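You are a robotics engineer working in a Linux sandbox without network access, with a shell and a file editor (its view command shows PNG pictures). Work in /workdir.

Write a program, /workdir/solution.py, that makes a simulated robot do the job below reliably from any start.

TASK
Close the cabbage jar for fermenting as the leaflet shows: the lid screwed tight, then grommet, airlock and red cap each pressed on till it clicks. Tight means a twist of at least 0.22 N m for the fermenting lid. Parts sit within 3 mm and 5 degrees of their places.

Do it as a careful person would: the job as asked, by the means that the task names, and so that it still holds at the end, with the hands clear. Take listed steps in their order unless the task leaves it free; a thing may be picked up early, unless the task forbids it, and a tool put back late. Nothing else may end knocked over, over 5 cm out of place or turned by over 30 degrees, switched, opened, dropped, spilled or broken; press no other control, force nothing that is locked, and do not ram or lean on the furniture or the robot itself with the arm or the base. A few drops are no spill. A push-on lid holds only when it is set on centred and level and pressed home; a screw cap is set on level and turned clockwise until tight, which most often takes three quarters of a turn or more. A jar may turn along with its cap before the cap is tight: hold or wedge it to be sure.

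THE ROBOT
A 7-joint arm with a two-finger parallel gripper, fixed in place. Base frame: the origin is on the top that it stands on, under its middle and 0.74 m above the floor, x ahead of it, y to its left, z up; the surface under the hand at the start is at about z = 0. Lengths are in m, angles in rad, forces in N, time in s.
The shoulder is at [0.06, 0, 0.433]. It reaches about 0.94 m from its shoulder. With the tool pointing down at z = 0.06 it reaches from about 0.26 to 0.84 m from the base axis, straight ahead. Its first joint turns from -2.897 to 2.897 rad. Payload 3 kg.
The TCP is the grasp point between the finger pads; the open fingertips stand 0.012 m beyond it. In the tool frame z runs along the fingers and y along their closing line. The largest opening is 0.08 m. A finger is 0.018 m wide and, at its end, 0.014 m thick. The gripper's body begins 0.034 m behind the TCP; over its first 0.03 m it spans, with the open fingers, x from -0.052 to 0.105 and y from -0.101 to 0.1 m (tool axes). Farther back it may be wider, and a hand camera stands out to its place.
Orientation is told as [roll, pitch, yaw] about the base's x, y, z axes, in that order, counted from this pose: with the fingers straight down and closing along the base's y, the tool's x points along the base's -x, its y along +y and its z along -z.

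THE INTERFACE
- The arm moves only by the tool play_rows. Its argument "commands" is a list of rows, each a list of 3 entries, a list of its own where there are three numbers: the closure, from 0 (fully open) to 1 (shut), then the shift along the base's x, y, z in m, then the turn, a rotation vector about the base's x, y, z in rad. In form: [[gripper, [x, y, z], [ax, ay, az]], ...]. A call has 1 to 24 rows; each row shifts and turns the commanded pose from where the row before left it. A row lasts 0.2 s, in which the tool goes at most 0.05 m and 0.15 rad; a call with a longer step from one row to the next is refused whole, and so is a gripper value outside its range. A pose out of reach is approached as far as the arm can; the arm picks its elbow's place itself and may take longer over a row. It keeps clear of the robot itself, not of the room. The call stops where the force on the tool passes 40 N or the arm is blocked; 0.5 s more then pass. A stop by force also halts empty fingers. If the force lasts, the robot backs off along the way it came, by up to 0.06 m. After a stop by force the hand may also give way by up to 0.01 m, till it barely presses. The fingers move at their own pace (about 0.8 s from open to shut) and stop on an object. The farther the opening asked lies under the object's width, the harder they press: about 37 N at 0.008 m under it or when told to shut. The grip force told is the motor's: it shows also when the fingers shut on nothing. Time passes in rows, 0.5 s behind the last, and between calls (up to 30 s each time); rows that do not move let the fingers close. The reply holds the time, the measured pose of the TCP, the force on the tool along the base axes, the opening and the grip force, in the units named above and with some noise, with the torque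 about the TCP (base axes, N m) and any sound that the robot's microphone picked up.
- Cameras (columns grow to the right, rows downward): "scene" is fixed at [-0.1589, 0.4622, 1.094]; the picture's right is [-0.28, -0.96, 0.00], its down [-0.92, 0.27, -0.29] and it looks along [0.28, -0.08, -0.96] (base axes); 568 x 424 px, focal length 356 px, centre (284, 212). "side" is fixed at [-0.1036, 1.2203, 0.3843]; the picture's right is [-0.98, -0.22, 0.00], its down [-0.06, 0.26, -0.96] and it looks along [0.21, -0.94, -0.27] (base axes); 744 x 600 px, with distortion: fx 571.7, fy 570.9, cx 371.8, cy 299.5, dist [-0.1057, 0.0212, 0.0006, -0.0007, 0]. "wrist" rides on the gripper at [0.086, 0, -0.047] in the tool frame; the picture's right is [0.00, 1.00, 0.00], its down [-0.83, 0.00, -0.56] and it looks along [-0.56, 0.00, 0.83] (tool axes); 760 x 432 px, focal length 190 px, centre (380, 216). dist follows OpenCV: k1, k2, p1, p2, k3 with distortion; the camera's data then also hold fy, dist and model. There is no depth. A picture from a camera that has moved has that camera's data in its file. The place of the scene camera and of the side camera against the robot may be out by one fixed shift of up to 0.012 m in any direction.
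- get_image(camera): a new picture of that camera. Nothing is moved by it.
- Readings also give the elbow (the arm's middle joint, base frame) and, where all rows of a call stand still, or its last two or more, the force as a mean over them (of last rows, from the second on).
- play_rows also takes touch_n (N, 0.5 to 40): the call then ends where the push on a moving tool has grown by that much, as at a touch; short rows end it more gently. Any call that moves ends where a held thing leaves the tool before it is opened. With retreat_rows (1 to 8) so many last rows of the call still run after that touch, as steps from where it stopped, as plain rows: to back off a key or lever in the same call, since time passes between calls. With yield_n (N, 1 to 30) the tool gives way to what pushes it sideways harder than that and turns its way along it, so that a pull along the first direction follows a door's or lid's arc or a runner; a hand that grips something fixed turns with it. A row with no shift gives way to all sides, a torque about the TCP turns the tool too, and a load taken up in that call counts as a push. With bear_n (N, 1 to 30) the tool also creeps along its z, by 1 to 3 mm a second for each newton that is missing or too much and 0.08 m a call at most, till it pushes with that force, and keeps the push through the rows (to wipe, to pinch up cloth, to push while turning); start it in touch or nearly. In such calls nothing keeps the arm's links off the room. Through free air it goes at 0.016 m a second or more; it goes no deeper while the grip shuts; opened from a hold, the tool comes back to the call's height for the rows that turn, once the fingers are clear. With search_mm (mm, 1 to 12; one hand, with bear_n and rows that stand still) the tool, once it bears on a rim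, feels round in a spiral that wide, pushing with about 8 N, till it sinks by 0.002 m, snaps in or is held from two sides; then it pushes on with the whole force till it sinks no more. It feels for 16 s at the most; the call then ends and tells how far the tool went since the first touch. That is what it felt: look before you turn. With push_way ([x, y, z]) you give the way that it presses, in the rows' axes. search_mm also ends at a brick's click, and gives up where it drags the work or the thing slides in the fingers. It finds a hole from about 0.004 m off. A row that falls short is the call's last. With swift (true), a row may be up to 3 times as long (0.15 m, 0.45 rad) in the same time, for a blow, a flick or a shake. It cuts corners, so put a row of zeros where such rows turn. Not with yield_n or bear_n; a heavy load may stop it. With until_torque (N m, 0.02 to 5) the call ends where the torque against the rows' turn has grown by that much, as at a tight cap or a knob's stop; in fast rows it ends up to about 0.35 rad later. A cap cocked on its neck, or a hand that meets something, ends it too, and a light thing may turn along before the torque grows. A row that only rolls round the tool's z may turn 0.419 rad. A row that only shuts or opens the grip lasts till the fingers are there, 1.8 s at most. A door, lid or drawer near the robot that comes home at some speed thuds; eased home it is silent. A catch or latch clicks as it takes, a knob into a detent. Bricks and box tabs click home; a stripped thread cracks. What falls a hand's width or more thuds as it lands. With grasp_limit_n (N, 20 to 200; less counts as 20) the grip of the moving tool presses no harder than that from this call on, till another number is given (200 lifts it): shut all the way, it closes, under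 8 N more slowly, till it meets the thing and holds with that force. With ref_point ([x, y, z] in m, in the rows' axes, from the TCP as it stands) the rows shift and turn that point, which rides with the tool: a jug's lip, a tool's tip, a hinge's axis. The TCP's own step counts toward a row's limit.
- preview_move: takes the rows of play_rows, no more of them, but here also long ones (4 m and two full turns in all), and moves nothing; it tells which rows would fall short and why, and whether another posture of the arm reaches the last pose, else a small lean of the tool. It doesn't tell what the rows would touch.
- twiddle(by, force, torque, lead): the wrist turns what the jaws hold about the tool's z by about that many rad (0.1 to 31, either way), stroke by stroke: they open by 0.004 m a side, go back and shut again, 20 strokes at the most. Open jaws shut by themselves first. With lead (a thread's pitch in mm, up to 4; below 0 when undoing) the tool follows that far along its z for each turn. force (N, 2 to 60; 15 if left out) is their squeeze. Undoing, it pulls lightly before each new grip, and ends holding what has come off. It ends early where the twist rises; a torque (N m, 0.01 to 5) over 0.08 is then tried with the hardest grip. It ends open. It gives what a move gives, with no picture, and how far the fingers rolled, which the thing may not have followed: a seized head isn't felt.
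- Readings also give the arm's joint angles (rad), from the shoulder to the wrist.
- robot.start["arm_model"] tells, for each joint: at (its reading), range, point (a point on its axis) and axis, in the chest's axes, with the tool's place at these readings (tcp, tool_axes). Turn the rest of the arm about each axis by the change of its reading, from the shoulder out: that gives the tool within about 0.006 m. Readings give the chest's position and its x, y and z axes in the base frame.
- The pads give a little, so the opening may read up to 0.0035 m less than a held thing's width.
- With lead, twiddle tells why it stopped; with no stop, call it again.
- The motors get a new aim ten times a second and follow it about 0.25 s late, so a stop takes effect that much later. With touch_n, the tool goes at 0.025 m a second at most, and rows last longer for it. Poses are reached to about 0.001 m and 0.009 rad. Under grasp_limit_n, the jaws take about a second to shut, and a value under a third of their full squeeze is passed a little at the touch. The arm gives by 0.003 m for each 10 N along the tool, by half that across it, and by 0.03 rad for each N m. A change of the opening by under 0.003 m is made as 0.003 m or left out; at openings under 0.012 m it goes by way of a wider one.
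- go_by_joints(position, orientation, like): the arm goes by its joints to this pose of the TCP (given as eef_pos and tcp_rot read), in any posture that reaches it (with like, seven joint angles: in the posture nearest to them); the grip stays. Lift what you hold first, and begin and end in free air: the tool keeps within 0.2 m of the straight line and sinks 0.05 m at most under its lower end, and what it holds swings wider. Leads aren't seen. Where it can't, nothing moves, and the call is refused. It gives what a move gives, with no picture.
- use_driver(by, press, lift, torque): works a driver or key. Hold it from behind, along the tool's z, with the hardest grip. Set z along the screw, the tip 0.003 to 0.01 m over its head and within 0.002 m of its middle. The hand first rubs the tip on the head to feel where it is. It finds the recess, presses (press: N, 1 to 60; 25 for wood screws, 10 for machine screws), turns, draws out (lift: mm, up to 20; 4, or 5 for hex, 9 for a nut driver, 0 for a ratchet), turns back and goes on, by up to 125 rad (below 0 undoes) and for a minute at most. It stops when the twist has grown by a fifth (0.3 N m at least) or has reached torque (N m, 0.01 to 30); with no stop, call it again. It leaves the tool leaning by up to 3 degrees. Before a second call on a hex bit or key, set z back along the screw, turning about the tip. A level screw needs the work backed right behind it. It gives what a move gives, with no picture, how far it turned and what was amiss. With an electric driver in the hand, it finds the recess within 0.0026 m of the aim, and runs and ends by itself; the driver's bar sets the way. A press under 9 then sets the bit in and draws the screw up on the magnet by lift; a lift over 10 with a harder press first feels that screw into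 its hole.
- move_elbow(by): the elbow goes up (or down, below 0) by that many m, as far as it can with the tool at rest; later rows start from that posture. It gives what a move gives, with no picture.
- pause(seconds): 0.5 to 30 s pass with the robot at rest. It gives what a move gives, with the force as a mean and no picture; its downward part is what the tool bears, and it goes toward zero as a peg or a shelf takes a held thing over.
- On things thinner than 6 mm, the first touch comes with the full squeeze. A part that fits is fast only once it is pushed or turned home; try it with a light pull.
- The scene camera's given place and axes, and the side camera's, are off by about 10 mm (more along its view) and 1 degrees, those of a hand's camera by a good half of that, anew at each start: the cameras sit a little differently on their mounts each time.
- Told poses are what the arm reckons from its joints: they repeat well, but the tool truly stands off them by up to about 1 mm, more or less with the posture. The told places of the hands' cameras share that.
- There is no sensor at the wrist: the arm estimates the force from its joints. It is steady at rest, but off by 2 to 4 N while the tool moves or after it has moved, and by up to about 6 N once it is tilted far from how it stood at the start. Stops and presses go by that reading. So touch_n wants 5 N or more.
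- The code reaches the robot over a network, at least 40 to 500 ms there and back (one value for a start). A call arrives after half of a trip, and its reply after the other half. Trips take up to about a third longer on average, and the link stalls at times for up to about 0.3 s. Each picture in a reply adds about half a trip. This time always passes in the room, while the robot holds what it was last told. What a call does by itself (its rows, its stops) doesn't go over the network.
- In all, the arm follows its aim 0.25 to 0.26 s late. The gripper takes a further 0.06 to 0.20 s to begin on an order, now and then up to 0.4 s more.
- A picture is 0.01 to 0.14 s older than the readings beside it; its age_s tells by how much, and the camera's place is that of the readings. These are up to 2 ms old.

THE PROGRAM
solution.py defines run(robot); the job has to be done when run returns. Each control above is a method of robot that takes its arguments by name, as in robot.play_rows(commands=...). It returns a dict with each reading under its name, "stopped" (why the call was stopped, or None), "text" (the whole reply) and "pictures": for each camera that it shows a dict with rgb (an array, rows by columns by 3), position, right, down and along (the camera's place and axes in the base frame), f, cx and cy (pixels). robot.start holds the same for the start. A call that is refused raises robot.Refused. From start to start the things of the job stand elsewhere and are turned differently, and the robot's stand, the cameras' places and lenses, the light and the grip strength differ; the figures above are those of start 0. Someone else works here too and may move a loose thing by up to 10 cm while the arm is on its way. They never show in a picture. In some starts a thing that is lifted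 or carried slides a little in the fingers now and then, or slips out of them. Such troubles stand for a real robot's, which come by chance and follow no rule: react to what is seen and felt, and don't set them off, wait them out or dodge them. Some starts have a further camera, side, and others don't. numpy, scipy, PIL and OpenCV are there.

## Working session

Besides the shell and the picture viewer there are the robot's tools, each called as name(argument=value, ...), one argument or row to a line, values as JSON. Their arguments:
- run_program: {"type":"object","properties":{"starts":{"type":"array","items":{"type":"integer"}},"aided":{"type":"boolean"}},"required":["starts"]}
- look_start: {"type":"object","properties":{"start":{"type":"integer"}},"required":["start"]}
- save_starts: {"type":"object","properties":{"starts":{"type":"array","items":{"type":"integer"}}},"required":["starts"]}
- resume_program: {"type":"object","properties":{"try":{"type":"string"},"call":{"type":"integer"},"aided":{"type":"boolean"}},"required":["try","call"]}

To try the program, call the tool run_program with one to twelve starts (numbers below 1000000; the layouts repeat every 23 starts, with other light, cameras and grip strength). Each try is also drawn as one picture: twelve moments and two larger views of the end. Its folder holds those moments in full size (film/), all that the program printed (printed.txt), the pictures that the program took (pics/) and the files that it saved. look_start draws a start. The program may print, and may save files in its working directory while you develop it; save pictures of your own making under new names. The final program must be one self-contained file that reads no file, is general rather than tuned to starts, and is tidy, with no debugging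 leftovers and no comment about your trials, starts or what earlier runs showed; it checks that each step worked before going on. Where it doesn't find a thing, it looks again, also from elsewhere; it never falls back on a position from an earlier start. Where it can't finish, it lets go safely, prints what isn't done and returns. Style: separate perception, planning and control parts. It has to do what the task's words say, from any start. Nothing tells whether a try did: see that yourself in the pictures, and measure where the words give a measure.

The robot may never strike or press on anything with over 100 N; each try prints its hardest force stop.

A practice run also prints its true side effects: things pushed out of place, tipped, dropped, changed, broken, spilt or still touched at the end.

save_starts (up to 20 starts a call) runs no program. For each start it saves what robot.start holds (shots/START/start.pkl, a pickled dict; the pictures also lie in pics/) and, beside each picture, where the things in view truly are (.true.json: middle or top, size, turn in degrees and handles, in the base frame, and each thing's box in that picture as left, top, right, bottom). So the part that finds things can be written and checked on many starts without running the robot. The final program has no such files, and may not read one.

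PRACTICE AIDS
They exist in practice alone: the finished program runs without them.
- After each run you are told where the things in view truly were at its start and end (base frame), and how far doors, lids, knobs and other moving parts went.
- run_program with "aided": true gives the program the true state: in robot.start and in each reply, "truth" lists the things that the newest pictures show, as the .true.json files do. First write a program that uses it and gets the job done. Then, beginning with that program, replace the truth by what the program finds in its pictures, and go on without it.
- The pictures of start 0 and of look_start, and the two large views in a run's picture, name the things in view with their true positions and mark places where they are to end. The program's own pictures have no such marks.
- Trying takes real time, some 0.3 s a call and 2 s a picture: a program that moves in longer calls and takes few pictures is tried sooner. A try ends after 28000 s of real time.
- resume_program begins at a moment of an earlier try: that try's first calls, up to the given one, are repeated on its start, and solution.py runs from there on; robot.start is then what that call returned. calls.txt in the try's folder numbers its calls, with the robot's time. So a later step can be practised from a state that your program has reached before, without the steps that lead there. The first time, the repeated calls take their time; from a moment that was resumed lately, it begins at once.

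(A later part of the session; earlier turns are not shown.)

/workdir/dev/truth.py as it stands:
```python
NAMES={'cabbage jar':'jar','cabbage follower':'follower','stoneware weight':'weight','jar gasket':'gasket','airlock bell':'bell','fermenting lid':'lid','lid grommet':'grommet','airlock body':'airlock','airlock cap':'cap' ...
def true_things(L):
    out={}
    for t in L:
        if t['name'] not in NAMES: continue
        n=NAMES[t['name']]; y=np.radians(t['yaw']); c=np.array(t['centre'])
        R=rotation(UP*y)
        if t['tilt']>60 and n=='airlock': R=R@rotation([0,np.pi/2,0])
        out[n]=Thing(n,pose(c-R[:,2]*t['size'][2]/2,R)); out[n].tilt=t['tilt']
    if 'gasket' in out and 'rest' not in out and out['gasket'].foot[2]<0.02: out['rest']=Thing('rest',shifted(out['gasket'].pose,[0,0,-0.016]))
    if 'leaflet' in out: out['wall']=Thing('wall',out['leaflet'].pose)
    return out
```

```bash
cd /workdir && wc -l src/* && cat dev/mk.sh && cat src/e_job.py
```

```text
   96 src/a_geometry.py
  117 src/a_world.py
  120 src/b1_view.py
   91 src/b2_find.py
  142 src/b3_fit.py
  223 src/b4_scene.py
  110 src/c_kin.py
  173 src/c_plan.py
  203 src/c_tasks.py
   44 src/c_views.py
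  155 src/d_arm.py
  448 src/e_job.py
 1922 total
#!/bin/bash
# "mk.sh" builds the plain program, "mk.sh log" adds development logging
cd /workdir
if [ "$1" = log ]; then cat src/*.py dev/truth.py dev/log.py $2 > solution.py; else cat src/*.py > solution.py; fi
python3 -c "import ast;ast.parse(open('solution.py').read())"; wc -l solution.py
# =============================================================================
# The job
# =============================================================================

class Workplace:
    """The arm, its camera and what they have found on the table."""

    def __init__(self, robot):
        self.arm = Arm(robot)
        self.camera = Camera(robot.start["pictures"]["wrist"], self.arm.tool)
        self.things = {}
        self.planner = Planner(Kinematics(robot.start), self.things)
        self.known_table = []
        self.held = None

    @property
    def load(self):
        """The held part where it is now."""
        return Thing(self.held.name, self.arm.tool @ self.held.pose)

    def hold(self, thing):
        """Books a part as held where it is now."""
        self.held = Thing(thing.name, inverse(self.arm.tool) @ thing.pose)

    def present_hold(self):
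        return Hold(inverse(self.held.pose), self.arm.opening)

    def release(self):
        """Books the held part as resting where it is now."""
        if self.held:
            self.things[self.held.name], self.held = self.load, None

    def go(self, moves):
        """Travels to the entry of the best move that the arm agrees to, and returns that move."""
        for variant, index in enumerate((0, 1, 3, 7, 15, 31) if moves else ()):
            move = moves[index % len(moves)]
            if self.held is None:
                self.arm.open_to(move.opening)
            path = self.planner.route(self.arm.joints, move.entry_joints, self.arm.opening, self.held, variant % 3)
            if path and all(self._follow(posture) for posture in path):
                self.arm.settle(move.entry, within=0.001)
                return move
        raise Setback("the arm finds no way there")

    def _follow(self, posture):
        hops = int(np.ceil(np.abs(posture - self.arm.joints).max() - 0.003))
        return all(self.arm.swing(joints, self.planner.arm.forward(joints)[0])
                   for joints in np.linspace(self.arm.joints, posture, hops + 1)[1:])

    def look(self):
        return View(self.camera, self.arm.picture(), self.arm.opening)

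    def look_from(self, stations):
        """A view from each station that the arm gets to."""
        views = []
        for moves in stations:
            with suppress(Setback):
                self.go(moves)
                views.append(self.look())
        if not views:
            raise Setback("the arm gets to no place to look from")
        return views

    def look_at(self, point, height, yaws):
        return self.look_from(plan_close_views(self.planner, point, height, yaws, 0.08))

    def around(self, *names):
        """What may hide the named things from the camera."""
        things = list(self.things.values()) + ([self.load] if self.held else [])
        return [thing for thing in things if thing.name not in names + ("wall",)]

    def survey(self):
        """Finds everything on the table, looking from further places until nothing is missing."""
        views = self.look_from(plan_panorama(self.planner, bearing_of(self.arm.tool[:3, 3]), 0.08))
        self.things.update(sketch_table(views))
        bearing = bearing_of(sum((thing.foot for thing in self.things.values() if thing.name in TUBES), heading(0) / 100))
        for aside in (0, -0.6, 0.6):
            views += self.look_from(plan_overview(self.planner, bearing + aside, 0.08))
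            if calibrate(views):
                found = read_table(views)
                self.things.clear()
                self.things.update(found)
                if found.keys() >= LOOKS.keys():
                    break
        missing = [name for name in TUBES if name not in self.things or self.things[name].doubt]
        if missing:
            raise Setback(f"not found: {', '.join(missing)}")
        self.known_table = [thing.foot for thing in self.things.values() if thing.name != "wall"]


class Job:
    """Puts the parts on the jar one by one, and retries a step that went wrong."""

    ATTEMPTS = 8

    def __init__(self, robot):
        self.place = Workplace(robot)
        self.arm, self.things, self.planner = self.place.arm, self.place.things, self.place.planner
        self.done = []
        self.rested = None  # the held part as it rested before it was taken
        self.taken = None   # the held part as it sat in the hand at first
        self.setbacks_in_hand = 0
        self.pad_offsets = [0.0]  # where along the closing line hard parts were seen to be centred

    def assemble(self, name):
        for attempt in range(self.ATTEMPTS):
            try:
                if attempt:
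                    self.recover(name)
                if not self.is_in_place(name):
                    self.fetch(name)
                    self.set_on_jar(name)
                    self.inspect(name)
                if name == "lid":
                    self.screw_lid()
                foot = self.things["follower" if name in INSIDE else "jar"].foot
                self.things[name] = Thing(name, pose([*foot[:2], SEAT[name]]))
                self.press_home(name)
                self.done.append(name)
                return
            except Setback as setback:
                print(f"{name}: {setback}")
        raise Setback(f"the {name} did not get to its place")

    def is_in_place(self, name):
        """Whether a part was last seen level and centred on the jar, and low enough."""
        thing = self.things.get(name)
        return bool(thing) and is_down(thing) and distance_aside(thing, place_on_jar(self.things, name, 0)) < 0.006

    # --- taking a part ---

    def fetch(self, name):
        """Gets a part into the hand in a hold that suits the jar, by way of a free spot if need be."""
        for detours in range(3):
            if self.place.held:
                return
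            if name not in self.things:
                raise Setback("it is not in sight")
            grips, direct = plan_grips(self.planner, self.things[name], fetched=detours > 0)
            self.take(name, grips)
            if not direct:
                self.set_down()
                self.find_again(name, self.things[name].middle)
        if not self.place.held:
            raise Setback("no hold on it suits the jar")

    def take(self, name, grips):
        """Grips a part and lifts it."""
        move = self.place.go(grips)
        grip = inverse(self.things[name].pose) @ move.tool
        goal = self.confirm_rest(name).pose @ grip @ pose([0, -np.median(self.pad_offsets), 0])
        self.arm.settle(shifted(goal, UP * move.rise), within=0.001)
        if self.arm.line(goal, step=0.004, touch_n=8):
            self.planner.bumps.append(goal)
            raise Setback("the hand met something on its way down")
        self.arm.settle(goal)
        self.arm.grip(move.hold.width, HANDLING[name].squeeze)
        self.place.hold(self.things.pop(name))
        self.rested, self.taken, self.setbacks_in_hand = self.place.load, self.place.held, 0
        self.check_hold(self.place.look(), freedom_at_rest(self.rested) / 3)
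        self.rested = self.place.load
        if name in ("follower", "weight", "lid"):
            self.pad_offsets.append(self.place.held.foot[1])
        if self.arm.lift(move.rise):
            raise Setback("it does not come up")

    def confirm_rest(self, name):
        """Measures anew where a part rests, which must be about where it was seen last."""
        view, before, others = self.place.look(), self.things[name], self.place.around(name)
        if is_measurable(view, before, others):
            thing, confirmed = best_fit([view], rivals_of(before), freedom_at_rest(before), others, 0.005)
            if confirmed < 0.3 or np.linalg.norm(thing.middle - before.middle) > 0.008:
                raise Setback("it is not where it was")
            self.things[name] = thing
        return self.things[name]

    def check_hold(self, view, freedom=None):
        """Measures how the held part sits between the fingers."""
        tool = self.arm.tool
        load = as_gripped(self.place.load, tool, self.arm.opening)
        others = self.place.around(load.name)
        if not self.arm.grips(HANDLING[load.name].width):
            raise Setback("it is not in the hand")
        if not is_measurable(view, load, others):
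            return
        freedom = freedom_in_hand(tool, load) if freedom is None else freedom
        seen, confirmed = best_fit([view], [load], freedom, others, 0.006)
        if confirmed < 0.5:
            starts = [load, replace(load, pose=tool @ self.taken.pose)] + rivals_in_hand(tool, load)
            seen, confirmed = best_fit([view], starts, freedom, others, 0.006)
        if confirmed < 0.25:
            raise Setback("it is not seen between the fingers")
        self.place.hold(seen)

    def set_down(self):
        """Sets the held part on a free spot, as it rested before."""
        hold = self.place.present_hold()
        move = self.place.go(plan_set_down(self.planner, self.rested, hold, self.place.known_table))
        with suppress(Setback):
            self.check_hold(self.place.look())
        slid = move.tool @ (inverse(hold.tool) - self.place.held.pose)
        self.arm.feel_down(shifted(move.tool, UP * (slid[2, 3] - 0.002)))
        self.let_go(move.rise)

    def let_go(self, rise):
        self.place.release()
        self.arm.open_to(self.arm.opening + NARROW_SPARE)
        self.arm.lift(rise)

    # --- putting it on the jar ---

    def set_on_jar(self, name):
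        for _ in range(3):
            move = self.place.go(plan_settings(self.planner, name, {self.place.present_hold(): 0.0}))
            self.sight(name)
            if tilt_of(self.place.load.pose) < 0.07:
                break
        self.arm.settle(self.aim(name, HANDLING[name].let_go + move.rise), within=0.001)
        if self.arm.line(self.aim(name, hover_height(name)), step=0.003, touch_n=7):
            raise Setback("it met something above the jar")
        self.sight(name)
        if HANDLING[name].fall:
            self.lower_over_rim(name)
        else:
            self.lower_to_rest(name)
        self.let_go(move.rise)

    def lower_to_rest(self, name):
        """Lowers the held part by touch; if it meets a rim, a light push and then a search guide it in."""
        level = HANDLING[name].rest
        self.arm.settle(self.aim(name, hover_height(name)))
        if not self.arm.feel_down(self.aim(name, level - 0.006)):
            raise Setback("it found nothing to rest on")
        for search in ({}, {"search_mm": 4}):
            if self.place.load.foot[2] > level + 0.004:
                self.arm.hold(5, bear_n=7, push_way=[0, 0, -1], **search)
        if self.place.load.foot[2] > level + 0.004:
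            raise Setback("it caught on an edge")

    def lower_over_rim(self, name):
        """Lowers the held part to where it is let go; if it meets a rim, it tries again a little to one side."""
        level = HANDLING[name].let_go
        for aside in [np.zeros(3), *circle(0.0015, 0, 6)]:
            self.arm.settle(shifted(self.aim(name, hover_height(name)), aside))
            touched = self.arm.feel_down(shifted(self.aim(name, level), aside))
            if not touched or self.place.load.foot[2] < level + 0.002:
                return
            self.arm.lift(0.005)
        raise Setback("it caught on an edge")

    def sight(self, name):
        """Measures the held part and the jar under it in one picture."""
        view = self.place.look()
        self.check_hold(view)
        self.confirm_stack([view], name)

    def confirm_stack(self, views, name):
        """Measures anew where the jar stands, by the topmost things on it that fit tightly."""
        stack = stacked_before(name)
        marks = ["airlock"] if "airlock" in stack else [mark for mark in ("lid", "grommet") if mark in stack] or ["jar"]
        fitted, confirmed = fit(views, [self.things[mark] for mark in marks], SLIDING / 4,
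                                self.place.around(*marks), 0.003, jointly=True)
        shift = fitted[0].foot - self.things[marks[0]].foot
        if np.fmax.reduce(confirmed) < 0.2 or np.linalg.norm(shift) > 0.006:
            raise Setback("the jar is not where it was")
        self.shift_stack(name, shift)

    def shift_stack(self, name, shift):
        """Books the jar and all that is on it before the named part as shifted over the table."""
        for below in stacked_before(name):
            self.things[below] = Thing(below, shifted(self.things[below].pose, shift * (1, 1, 0)))

    def aim(self, name, height):
        """The tool pose, next to the present one, that has the held part upright over its place."""
        load = self.place.load
        levelled = turn_onto(load.axis, UP) if tilt_of(load.pose) > 0.025 else np.eye(3)
        target = pose(place_on_jar(self.things, name, height).foot, levelled @ load.pose[:3, :3])
        return target @ inverse(self.place.held.pose)

    def inspect(self, name):
        """Checks that a part that was let go has come to rest in its place."""
        self.find_on_jar(self.look_at_jar(name), name)
        if not self.is_in_place(name):
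            raise Setback("it does not sit right")

    def look_at_jar(self, name):
        height = max(HANDLING[name].rest + length_of(name), 0.15) + 0.06
        return self.place.look_at(self.things["jar"].foot, height, (-60, 60))

    def find_on_jar(self, views, name):
        """Finds a part about its place on the jar; a lid that is down hides the jar, and so tells where that is."""
        self.things.pop(name, None)
        thing = find_near(views, place_on_jar(self.things, name, HANDLING[name].rest), self.place.around(name))
        if thing:
            self.things[name] = right_way_round(views, thing) if name in HOLLOW and not is_down(thing) else thing
            if name == "lid" and is_down(thing):
                self.shift_stack(name, thing.foot - self.things["jar"].foot)

    # --- making it fast ---

    def screw_lid(self):
        """Turns the lid until the twist has risen twice, and feels whether it has gone all the way down."""
        handling = HANDLING["lid"]
        move = self.place.go(plan_over(self.planner, self.things["lid"], handling.tips, handling.width + SPARE))
        tight = 0
        for turns in range(7):
            if not self.arm.feel_down(shifted(self.arm.tool, UP * (move.tool[2, 3] - 0.014 - self.arm.tool[2, 3]))):
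                raise Setback("the fingers do not find it")
            foot = self.arm.tool[2, 3] - FINGERTIP - TUBES["lid"][0][3]
            self.arm.lift(0.003)
            if tight == 2 or turns == 6:
                break
            tight = tight + 1 if self.arm.twist(2 * np.pi) else 0
        if tight < 2:
            raise Setback("it does not get tight")
        if foot > SEAT["lid"] + 0.004:
            self.arm.twist(-2 * np.pi)
            raise Setback("it has stopped too high")
        self.arm.lift(0.03)

    def press_home(self, name):
        """Presses on the topmost push fit until each one so far has clicked in and none has come out again."""
        fits = [part for part in stacked_before(name) + [name] if part in PRESSED]
        for attempt in range(4):
            if self.arm.catches >= len(fits):
                return
            top = self.things[fits[-1]]
            if attempt:
                self.reseat(top)
            move = self.place.go(plan_over(self.planner, top, length_of(top.name), PRESSED[top.name]))
            self.arm.settle(shifted(move.tool, UP * 0.012))
            touched = self.arm.feel_down(shifted(move.tool, -UP * 0.004))
            if self.arm.tool[2, 3] > move.tool[2, 3] + 0.006:
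                raise Setback("it stands too high")
            if touched and self.arm.catches < len(fits):
                self.arm.press(30)
            self.arm.lift(0.03)
        if self.arm.catches < len(fits):
            raise Setback("it did not click")

    def reseat(self, thing):
        """Lifts a part a little and sets it back, so that a catch that has come out can take again."""
        handling = HANDLING[thing.name]
        move = self.place.go(plan_over(self.planner, thing, handling.tips + 0.002, handling.width + NARROW_SPARE))
        if self.arm.line(move.tool, step=0.003, touch_n=7):
            raise Setback("the hand met something on its way down")
        self.arm.grip(handling.width, handling.squeeze)
        self.arm.line(shifted(self.arm.tool, UP * 0.005), step=0.001)
        self.arm.feel_down(shifted(move.tool, UP * 0.001))
        self.let_go(move.rise)

    # --- after a setback ---

    def recover(self, name):
        """Draws the hand back and finds the jar and the part anew; a part that troubles twice is taken anew."""
        self.draw_back()
        self.setbacks_in_hand += 1
        if self.place.held and self.setbacks_in_hand > 1:
            self.set_down()
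        near = self.things[name].middle if name in self.things else self.arm.tool[:3, 3]
        at_jar = np.linalg.norm((near - self.things["jar"].foot)[:2]) < 0.09
        views = self.find_jar_again(name) if at_jar else []
        if not self.place.held:
            self.things.pop(name, None)
            if at_jar:
                self.find_on_jar(views, name)
            if name not in self.things:
                self.find_again(name, near)

    def draw_back(self):
        """Frees an empty hand, or keeps hold of a part, and rises."""
        if self.place.held and not self.arm.grips(HANDLING[self.place.held.name].width):
            self.place.release()
        if not self.place.held:
            self.arm.open_to(self.arm.opening + NARROW_SPARE)
        self.arm.lift(0.05)

    def find_jar_again(self, name):
        """Finds the jar by the plainest thing on it, wherever it has been pushed; returns the views."""
        views = self.look_at_jar(name)
        with suppress(Setback):
            self.confirm_stack(views, name)
            return views
        stack = stacked_before(name) + [name] * (self.place.held is None)
        foot, others = self.things["jar"].foot, self.place.around(*stack)
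        for mark in [mark for mark in ("lid", "gasket", "weight", "jar") if mark in stack]:
            stance = [pose(UP * SEAT.get(mark, 0))], SLIDING_AND_SINKING
            found = find(views, mark, Grid(foot, 0.2, 0.003), others, [stance])
            if found:
                self.shift_stack(name, found.foot - foot)
                break
        return views

    def find_again(self, name, near):
        """Looks for a part from above and then from close by, first around a point and then wherever it may be."""
        self.things.pop(name, None)
        for spot in self.likely_spots(name, near):
            with suppress(Setback):
                views = self.place.look_at(spot, max(spot[2] + 0.1, 0.22), (-80, 0, 80))
                rough = find_fallen(views, name, Grid(spot, 0.17, 0.002), self.things.values())
                if rough:
                    self.things[name] = rough
                    self.look_closer(rough)
            if name in self.things:
                return

    def look_closer(self, rough):
        """Measures a part from close by, and finds out which way round a cap or bell is."""
        name = rough.name
        stations = plan_close_views(self.planner, rough.middle, rough.middle[2] + radius_of(name) + 0.05,
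                                    (-80, 0, 80), 0.08)
        if name in HOLLOW and abs(rough.axis[2]) < 0.7:
            stations.append(plan_end_view(self.planner, rough, 0.08))
        views = self.place.look_from(stations)
        grid = Grid(rough.middle, length_of(name) + radius_of(name) + 0.02, 0.001)
        thing = find_fallen(views, name, grid, self.things.values()) or rough
        self.things[name] = right_way_round(views, thing) if name in HOLLOW else thing

    def likely_spots(self, name, near):
        yield near
        views = self.place.look_from(plan_panorama(self.planner, bearing_of(near), 0.08))
        for thing, _ in locate(views, name, stances_of(name)[-1 if name == "gasket" else 0][0], WHOLE_TABLE,
                               self.place.around(), 3):
            yield thing.middle

    def withdraw(self):
        """Leaves the hand empty and clear of everything."""
        with suppress(Setback):
            self.draw_back()
            if self.place.held:
                self.set_down()
        with suppress(Setback):
            if self.place.held:
                self.arm.feel_down(shifted(self.arm.tool, -UP * self.arm.tool[2, 3]))
                self.let_go(PICK_RISE)
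            self.place.go(plan_view(self.planner, bearing_of(self.arm.tool[:3, 3]), 0.4, 0.38, 0, 0, 0.08))


def run(robot):
    job = Job(robot)
    try:
        job.place.survey()
        for name in ORDER:
            job.assemble(name)
        print("The jar is closed.")
    except Setback as setback:
        print(f"Stopped: {setback}. Not done: {', '.join(name for name in ORDER if name not in job.done)}.")
    job.withdraw()
```

```bash
cd /workdir && cat src/c_tasks.py src/c_plan.py
```

```text
@dataclass(frozen=True)
class Handling:
    """How a part is handled."""
    width: float      # across the grip
    squeeze: float    # how far the jaws are asked to go under that; soft and thin parts are held gently
    tips: float       # height of the fingertips over the part's lower end
    rest: float       # height of that end over the table on the jar, before it is screwed or pressed on
    fall: float = 0   # how far above that it is let go, where the fingers cannot follow it

    @property
    def let_go(self):
        return self.rest + self.fall


HANDLING = {
    "follower": Handling(0.0155, 0.02, 0.025, 0.092),
    "weight": Handling(0.040, 0.02, 0.017, 0.0975),
    "gasket": Handling(0.007, 0.02, -0.005, 0.130, fall=0.028),
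    "lid": Handling(0.038, 0.02, 0.025, 0.140),
    "grommet": Handling(0.025, 0.007, 0.009, 0.163),
    "airlock": Handling(0.036, 0.003, 0.056, 0.163),
    "bell": Handling(0.021, 0.003, 0.026, 0.190, fall=0.028),
    "cap": Handling(0.042, 0.003, 0.003, 0.233, fall=0.0025),
}
# The push fits, and the opening with which the fingertips press each of them home.
PRESSED = {"grommet": 0.012, "airlock": 0.022, "cap": 0.0}
GASKET_MIDLINE = 0.0685
FINGERTIP, HALF_FINGER = 0.012, 0.009
SPARE, NARROW_SPARE = 0.020, 0.012
PICK_RISE = 0.07
EASY_COST, DETOUR_COST = 2.0, 1.0


def leaning_tool(position, azimuth, lean=0.0):
    """The tool pointing down, its camera behind it when facing the azimuth; lean swings the fingers forward."""
    return pose(position, rotation(UP * azimuth) @ rotation([0, -lean, 0]) @ TOOL_DOWN)


@dataclass(eq=False)
class Hold:
    """A way to hold a part: the tool's pose in the part's axes and the width between the pads."""
    tool: np.ndarray
    width: float


def holds_from_above(thing, leans):
    """Holds on an upright part by its sides, or on the gasket by its wall."""
    name, holds = thing.name, {}
    tips = max(HANDLING[name].tips, 0.001 - thing.foot[2])
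    for lean in np.radians(leans):
        height = tips + 0.006 * np.cos(lean) + HALF_FINGER * abs(np.sin(lean))
        for side in (-GASKET_MIDLINE, GASKET_MIDLINE) if name == "gasket" else (0,):
            tool = leaning_tool([0, side, height], 0, lean) @ pose(UP * (0.006 - FINGERTIP))
            holds[Hold(tool, HANDLING[name].width)] = 2 * abs(lean)
    return holds


def holds_across(name, leans, shares, depth, skew=0.0):
    """Holds across a lying part, with the fingertips so deep beyond its axis."""
    width = HANDLING[name].width / np.cos(skew) + 2 * HALF_FINGER * abs(np.tan(skew))
    return {Hold(pose(UP * share * length_of(name), rotation([skew, 0, 0]))
                 @ leaning_tool((0, 0, 0), 0, side * lean) @ pose(UP * (depth - FINGERTIP)), width): 2 * abs(skew)
            for lean in np.radians(leans) for share in shares for side in (-1, 1)}


def holds_lengthwise():
    """Holds on the lying airlock by the two ends of its cup, above the stem."""
    _, _, bottom, top = TUBES["airlock"][1]
    return {Hold(pose([-0.020, 0, (bottom + top) / 2], [[0, 0, 1], [side, 0, 0], [0, side, 0]]), top - bottom): 0.5
            for side in (-1, 1)}


def working_holds(thing):
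    """Holds, each with a cost, that are exact enough to put a part on the jar."""
    if stands_upright(thing) or thing.name not in ("airlock", "bell"):
        return holds_from_above(thing, [0, -8, 8, -15, 15, -25, 25, -35, 35, -45, 45])
    depth = min(FINGERTIP, 0.6 * radius_of(thing.name))
    shares = [0.64, 0.74, 0.84] if thing.name == "airlock" else [1.0]
    return holds_across(thing.name, [40, 50, 60, 70, 80, 90], shares, depth)


def resting_pose(thing, hold):
    """How a fetched part is to rest over the origin: upright if it stood, else lying with the hand above it."""
    x, y, _ = hold.tool[:3, 2]
    return pose() if stands_upright(thing) else spun(lying(thing.name, 0), -np.arctan2(y, x))


def release_pose(thing, hold):
    """The cost and pose of letting a part go with the hand clear of the table: as it is to rest, raised or tipped."""
    options = []
    for tip in (0,) if stands_upright(thing) else (0, 0.1, 0.2, 0.3):
        tipped = pose(axes=rotation([0, tip, 0])) @ resting_pose(thing, hold)
        bottom, tool = min(hull_of(Thing(thing.name, tipped))[:, 2].min(), 0), tipped @ hold.tool
        depth = min(bottom, lowest_point(tool, finger_spheres(hold.width)[0]) - 0.001,
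                    lowest_point(tool, hand_spheres()) - 0.0025)
        options.append((3 * tip + 300 * (bottom - depth), shifted(tipped, -UP * depth)))
    return min(options, key=lambda option: option[0])


def fetching_holds(thing):
    """Holds, each with a cost, that only serve to fetch a part from an awkward place."""
    if stands_upright(thing):
        return holds_from_above(thing, range(-55, 56, 5))
    if tilt_of(thing.pose) > 2.1:
        return {hold: release_pose(thing, hold)[0] for hold in holds_across(thing.name, range(110, 166, 5), [0], 0.006)}
    holds = holds_lengthwise() if thing.name == "airlock" else {}
    for skew in np.radians([0, -15, 15, -30, 30]):
        holds |= holds_across(thing.name, [45, 60, 75, 90, 105, 120, 135], [0.45, 0.64, 0.82], 0.005, skew)
    return holds


def moves_with(holds, place, rise, spare=SPARE, roll=0.4):
    """Moves at which a held part has a given place, turned any way about its axis; the hand may roll so far."""
    moves = []
    for angle in np.radians(np.arange(0, 360, 10)):
        turned = spun(place, angle)
        for hold, cost in holds.items():
            tool = turned @ hold.tool
            if tool[2, 2] < 0.2 and abs(tool[2, 1]) < roll:
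                moves.append(Move(tool, min(hold.width + spare, 0.08), rise, cost + 3 * abs(tool[2, 1]), hold))
    return moves


def stacked_before(name):
    return ["jar"] + ORDER[:ORDER.index(name)]


def place_on_jar(things, name, height):
    """A part upright at a height over the jar; the weight goes by the follower's post."""
    x, y, _ = things["follower" if name == "weight" else "jar"].foot
    return Thing(name, pose([x, y, height]))


def is_down(thing):
    """Whether a part is level and as low as it gets when it rests in its place."""
    return tilt_of(thing.pose) < 0.14 and SEAT[thing.name] - 0.004 < thing.foot[2] < HANDLING[thing.name].rest + 0.004


def hover_height(name):
    """The height from which a held part is aimed a last time at its place on the jar."""
    top = max(SEAT.get(below, 0) + length_of(below) for below in stacked_before(name))
    return max(top + 0.008, HANDLING[name].let_go + 0.011)


def plan_settings(planner, name, holds):
    """Ranked moves that bring a held part to its place on the jar; the gasket, which may droop, comes in high."""
    placed = place_on_jar(planner.things, name, HANDLING[name].let_go)
    rise = hover_height(name) + (0.055 if name == "gasket" else 0.014) - placed.foot[2]
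    moves = moves_with(holds, placed.pose, rise, roll=0.7)
    return planner.supposing(placed).rank(moves, stacked_before(name) + [name])


def onward_costs(planner, thing):
    """What the setting on the jar costs with each working hold that allows one."""
    return {move.hold: move.cost for move in reversed(plan_settings(planner, thing.name, working_holds(thing)))}


def plan_grips(planner, thing, fetched):
    """Ranked grips on a part, and whether they lead straight to the jar rather than to a free spot."""
    direct = planner.rank(moves_with(onward_costs(planner, thing), thing.pose, PICK_RISE), [thing.name])
    if direct and (fetched or direct[0].cost < EASY_COST):
        return direct, True
    moves = moves_with(fetching_holds(thing), thing.pose, PICK_RISE, NARROW_SPARE)
    fetching = planner.rank(moves, [thing.name])
    if not fetching or fetching[0].cost > 2 * EASY_COST:
        fetching = planner.rank(moves, [thing.name], swing=True)
    if direct and (not fetching or direct[0].cost < fetching[0].cost + DETOUR_COST):
        return direct, True
    return fetching, False


def free_spots(planner, thing, known_table):
    """Roomy points in easy reach, between points that are known to be on the table."""
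    outline = cv2.convexHull(np.array(known_table)[:, :2].astype(np.float32))
    points = Grid((0.3, 0), 0.6, 0.02).points(0).reshape(-1, 3)
    points = points[[cv2.pointPolygonTest(outline, (float(x), float(y)), False) > 0 for x, y, _ in points]]
    low = planner.distance(points + UP * 0.01) - np.hypot(*(hull_of(thing) - thing.middle)[:, :2].T).max()
    reach = np.linalg.norm((points - planner.arm.shoulder)[:, :2], axis=1)
    high = planner.distance(points + UP * 0.1)
    worth = np.minimum(low, 0.04) + np.minimum(high, 0.14) - 0.25 * np.abs(reach - EASY_REACH)
    spots = []
    for index in np.argsort(-worth):
        if low[index] > 0.012 and all(np.linalg.norm(points[index] - spot) > 0.06 for spot in spots):
            spots.append(points[index])
    return spots[:8]


def plan_set_down(planner, thing, hold, known_table):
    """Ranked moves that set a fetched part down where it is easily taken anew."""
    rested = Thing(thing.name, resting_pose(thing, hold))
    onward, release, found = onward_costs(planner, rested), release_pose(thing, hold)[1], []
    for spot in free_spots(planner, rested, known_table):
        places = [pose(spot, rotation(UP * angle)) @ release for angle in np.radians(np.arange(0, 360, 20))]
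        moves = [Move(place @ hold.tool, min(hold.width + NARROW_SPARE, 0.08), PICK_RISE) for place in places]
        for move in planner.rank(moves, [thing.name])[:3 if stands_upright(thing) else None]:
            there = Thing(thing.name, move.tool @ inverse(release @ hold.tool) @ rested.pose)
            regrips = planner.supposing(there).rank(moves_with(onward, there.pose, PICK_RISE), [thing.name])
            found.append(replace(move, cost=move.cost + (regrips[0].cost if regrips else 10 * EASY_COST)))
        if found and min(move.cost for move in found) < EASY_COST / 2:
            break
    return sorted(found, key=lambda move: move.cost)


def hand_spheres():
    """Rows of x, y, z, radius that cover the gripper's body, the camera and the flange."""
    spheres = [(x, y, -0.044, 0.010) for x in (-0.011, 0.011) for y in np.linspace(-0.093, 0.093, 13)]
    spheres += [(0, y, -0.070, 0.030) for y in np.linspace(-0.074, 0.074, 7)]
    spheres += [(x, y, -0.092, 0.018) for x in (-0.015, 0.015) for y in np.linspace(-0.087, 0.087, 7)]
    spheres += [(-0.042, y, z, 0.013) for y in (-0.011, 0.011) for z in (-0.054, -0.077)]
    spheres += [(0.092, 0, -0.057, 0.020), (0.068, 0, -0.073, 0.012), (0.047, 0, -0.085, 0.012)]
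    spheres += [(0, y, -0.122, 0.026) for y in (-0.076, 0.076)] + [(0, 0, -0.125, 0.048)]
    return np.array(spheres)


def finger_spheres(openings):
    """For each opening, rows of x, y, z, radius that cover both fingers."""
    spheres = [(x, 0.007, z, 0.007) for x in (-0.003, 0.003) for z in (0.005, -0.005)]
    spheres += [(0, 0.014, -0.017, 0.012), (0, 0.017, -0.028, 0.012)]
    spheres += [(x, y, 0.011, 0.001) for x in (-0.008, 0.008) for y in (0.001, 0.013)]
    finger = spheres + np.reshape(openings, (-1, 1, 1)) * (0, 0.5, 0, 0)
    return np.hstack([finger, finger * (1, -1, 1, 1)])


def lowest_point(tool, spheres):
    return float((transform(tool, spheres[:, :3])[:, 2] - spheres[:, 3]).min())


def part_spheres(name):
    """Small spheres along the rims of a round part, in its own axes."""
    spheres = []
    for _, outer, bottom, top in TUBES[name]:
        size = min(0.004, (top - bottom) / 2)
        for height in np.linspace(bottom + size, top - size, 1 + int((top - bottom) / 0.012)):
            ring = circle(outer - size, height, int(np.clip(outer / 0.003, 4, 24)))
            spheres.append(np.c_[ring, np.full(len(ring), size)])
    return np.vstack(spheres)


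@dataclass(eq=False)
class Move:
    """A tool pose to work at, entered straight down from `rise` above it."""
    tool: np.ndarray
    opening: float
    rise: float = 0.0
    cost: float = 0.0
    hold: object = None
    entry_joints: np.ndarray = None

    @property
    def entry(self):
        return shifted(self.tool, UP * self.rise)


class Planner:
    """Finds postures and paths that keep clear of the things on the table and of the stand."""

    LEAST_ROOM = 0.003
    TRANSIT_ROOM = 0.025
    # Changes of the seven joints that lead from the usual posture to one with the wrist swung round,
    # and to one with the elbow swung out, which reaches nearer to the shoulder.
    WRIST_SWINGS = [(0, 0, 0, 0, roll, 0.6, -roll) for roll in (-2.6, -1.8, 1.8, 2.6)]
    ELBOW_SWINGS = [(-1.1 * side, -0.5, 1.4 * side, -0.1, 1.1 * side, 0.4, -0.75 * side) for side in (-1, 1)]

    def __init__(self, kinematics, things):
        self.arm = kinematics
        self.things = things
        self.body = hand_spheres()
        self.bumps = []  # tool poses on the way to which the hand met something unseen

    def supposing(self, thing):
        """A planner for the same table with one thing placed anew."""
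        return Planner(self.arm, {**self.things, thing.name: thing})

    def distance(self, points, skip=()):
        things = [thing for name, thing in self.things.items() if name not in skip]
        return np.min([stand_distance(points)] + [thing_distance(points, thing) for thing in things], axis=0)

    def _sweep(self, tools, spheres, skip=(), table_weight=1.0):
        centres = spheres[..., :3] @ tools[:, :3, :3].transpose(0, 2, 1) + tools[:, None, :3, 3]
        shoulder = np.linalg.norm(centres - self.arm.shoulder, axis=-1) - SHOULDER_RADIUS
        around = np.minimum(self.distance(centres, skip), shoulder) - spheres[..., 3]
        return np.minimum(around, table_weight * (centres[..., 2] - spheres[..., 3])).min(1)

    def _tool_room(self, tools, openings, touching=()):
        """Free room around the hand. At work, the fingers may come near the table and what they touch."""
        fingers = self._sweep(tools, finger_spheres(openings), touching, 4.0 if touching else 1.0)
        return np.minimum(self._sweep(tools, self.body, table_weight=1.5), fingers * (2 if touching else 1))

    def _link_room(self, joints):
        centres, radii = self.arm.link_spheres(joints)
        return (np.minimum(self.distance(centres), centres[..., 2]) - radii).min(1)

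    def _transit_room(self, joints, opening, held):
        tools = self.arm.forward(joints)
        room = np.minimum(self._tool_room(tools, opening), self._link_room(joints))
        if held is None:
            return room
        load = part_spheres(held.name)
        load[:, :3] = transform(held.pose, load[:, :3])
        return np.minimum(room, self._sweep(tools, load))

    def rank(self, moves, touching=(), swing=False):
        """The moves that the arm can make, the cheapest first, each with its posture."""
        moves, room = np.array(moves, object), np.full(len(moves), np.inf)
        for share in (0, 0.25, 0.5, 1):
            if len(moves):
                tools = np.array([shifted(move.tool, UP * share * move.rise) for move in moves])
                room = np.minimum(room, self._tool_room(tools, [move.opening for move in moves], touching))
                moves, room = moves[room >= self.LEAST_ROOM], room[room >= self.LEAST_ROOM]
        if not len(moves):
            return []
        tools = [move.tool for move in moves]
        usual, miss = self.arm.natural(tools)
        ranked = self._feasible(moves, room, usual, miss)
        too_near = not ranked and usual[:, 3].max() > self.arm.high[3] - 0.06
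        for change in self.WRIST_SWINGS * swing + self.ELBOW_SWINGS * bool(too_near):
            joints, miss = self.arm.solve(tools, usual + change, settle=0.1, upright=False)
            ranked += self._feasible(moves, room, joints, miss, surcharge=1.0)
        for move, bump in product(ranked, self.bumps):
            shift, turn = pose_gap(move.tool, bump)
            move.cost += 5 * np.exp(-shift @ shift / 0.06 ** 2 - turn @ turn / 0.8 ** 2)
        return sorted(ranked, key=lambda move: move.cost)

    def _feasible(self, moves, room, joints, miss, surcharge=0.0):
        raised, raised_miss = self.arm.solve([move.entry for move in moves], joints, rounds=15)
        room = np.minimum(room, np.minimum(self._link_room(joints), self._link_room(raised)) - 0.005)
        slack = np.minimum(self.arm.slack(joints), self.arm.slack(raised))
        stretch = np.maximum(1.0 - np.minimum(joints[:, 3], raised[:, 3]), 0)
        costs = (3 * np.maximum(1 - room / 0.018, 0) ** 2 + 2 * np.maximum(1 - slack / 0.25, 0) ** 2 + 3 * stretch
                 + 0.3 * np.abs(joints[:, 2]) + 0.15 * np.abs(joints[:, 4]) + surcharge)
        good = (np.maximum(miss, raised_miss) < 3e-4) & (room >= self.LEAST_ROOM)
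        good &= np.abs(raised - joints).max(1) < 0.7
        return [replace(move, cost=move.cost + cost, entry_joints=posture)
                for move, cost, posture in zip(moves[good], costs[good], raised[good])]

    def route(self, start, goal, opening, held=None, variant=0):
        """Postures that lead from one posture to another with room to spare, or None; each variant differs."""
        ends = np.array([start, goal])
        end_room = self._transit_room(ends, opening, held)
        end_room = np.minimum(0.7 * end_room, end_room - 0.001)

        def clear(a, b):
            postures = np.linspace(a, b, 4 + int(np.abs(b - a).max() / 0.025))
            away = np.linalg.norm(postures[:, None] - ends, axis=2)
            wanted = np.minimum((end_room + 0.035 * away).min(1), self.TRANSIT_ROOM)
            return all((self._transit_room(postures[i::4], opening, held) >= wanted[i::4]).all() for i in range(4))

        tools = self.arm.forward(ends)
        outward = (tools[:, :3, 3] - self.arm.shoulder) * (1, 1, 0)
        pulls = {0: (0, 0.5, 1), 1: (1,)}.get(variant, ())
        for pull, height in product(pulls, np.arange(0.08, 0.5, 0.04)):
            steps = pull * (EASY_REACH * unit(outward) - outward) + np.outer((height - tools[:, 2, 3]).clip(0), UP)
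            raised = self.arm.solve([shifted(tool, step) for tool, step in zip(tools, steps)], ends)[0]
            path = [start, *raised[np.linalg.norm(steps, axis=1) > 0.002], goal]
            if all(clear(a, b) for a, b in pairwise(path)):
                return path[1:]
        return self._explore(start, goal, clear, np.random.default_rng(variant))

    def _explore(self, start, goal, clear, random):
        """Grows a tree of clear paths from each end until the two meet."""
        trees = [[[start]], [[goal]]]
        for round_ in range(400):
            grown, other = trees[round_ % 2], trees[1 - round_ % 2]
            aim = start + random.uniform() * (goal - start) + random.normal((0, -0.3, 0, -0.3, 0, 0, 0), 0.5)
            aim = aim.clip(self.arm.low + 0.1, self.arm.high - 0.1)
            branch = min(grown, key=lambda path: np.linalg.norm(path[-1] - aim))
            tip = branch[-1] + (aim - branch[-1]) * min(1, 0.6 / np.linalg.norm(aim - branch[-1]))
            if clear(branch[-1], tip):
                grown.append(branch + [tip])
                across = min(other, key=lambda path: np.linalg.norm(path[-1] - tip))
                if clear(tip, across[-1]):
                    path = grown[-1] + across[::-1]
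                    return path[-2::-1] if round_ % 2 else path[1:]
        return None
```

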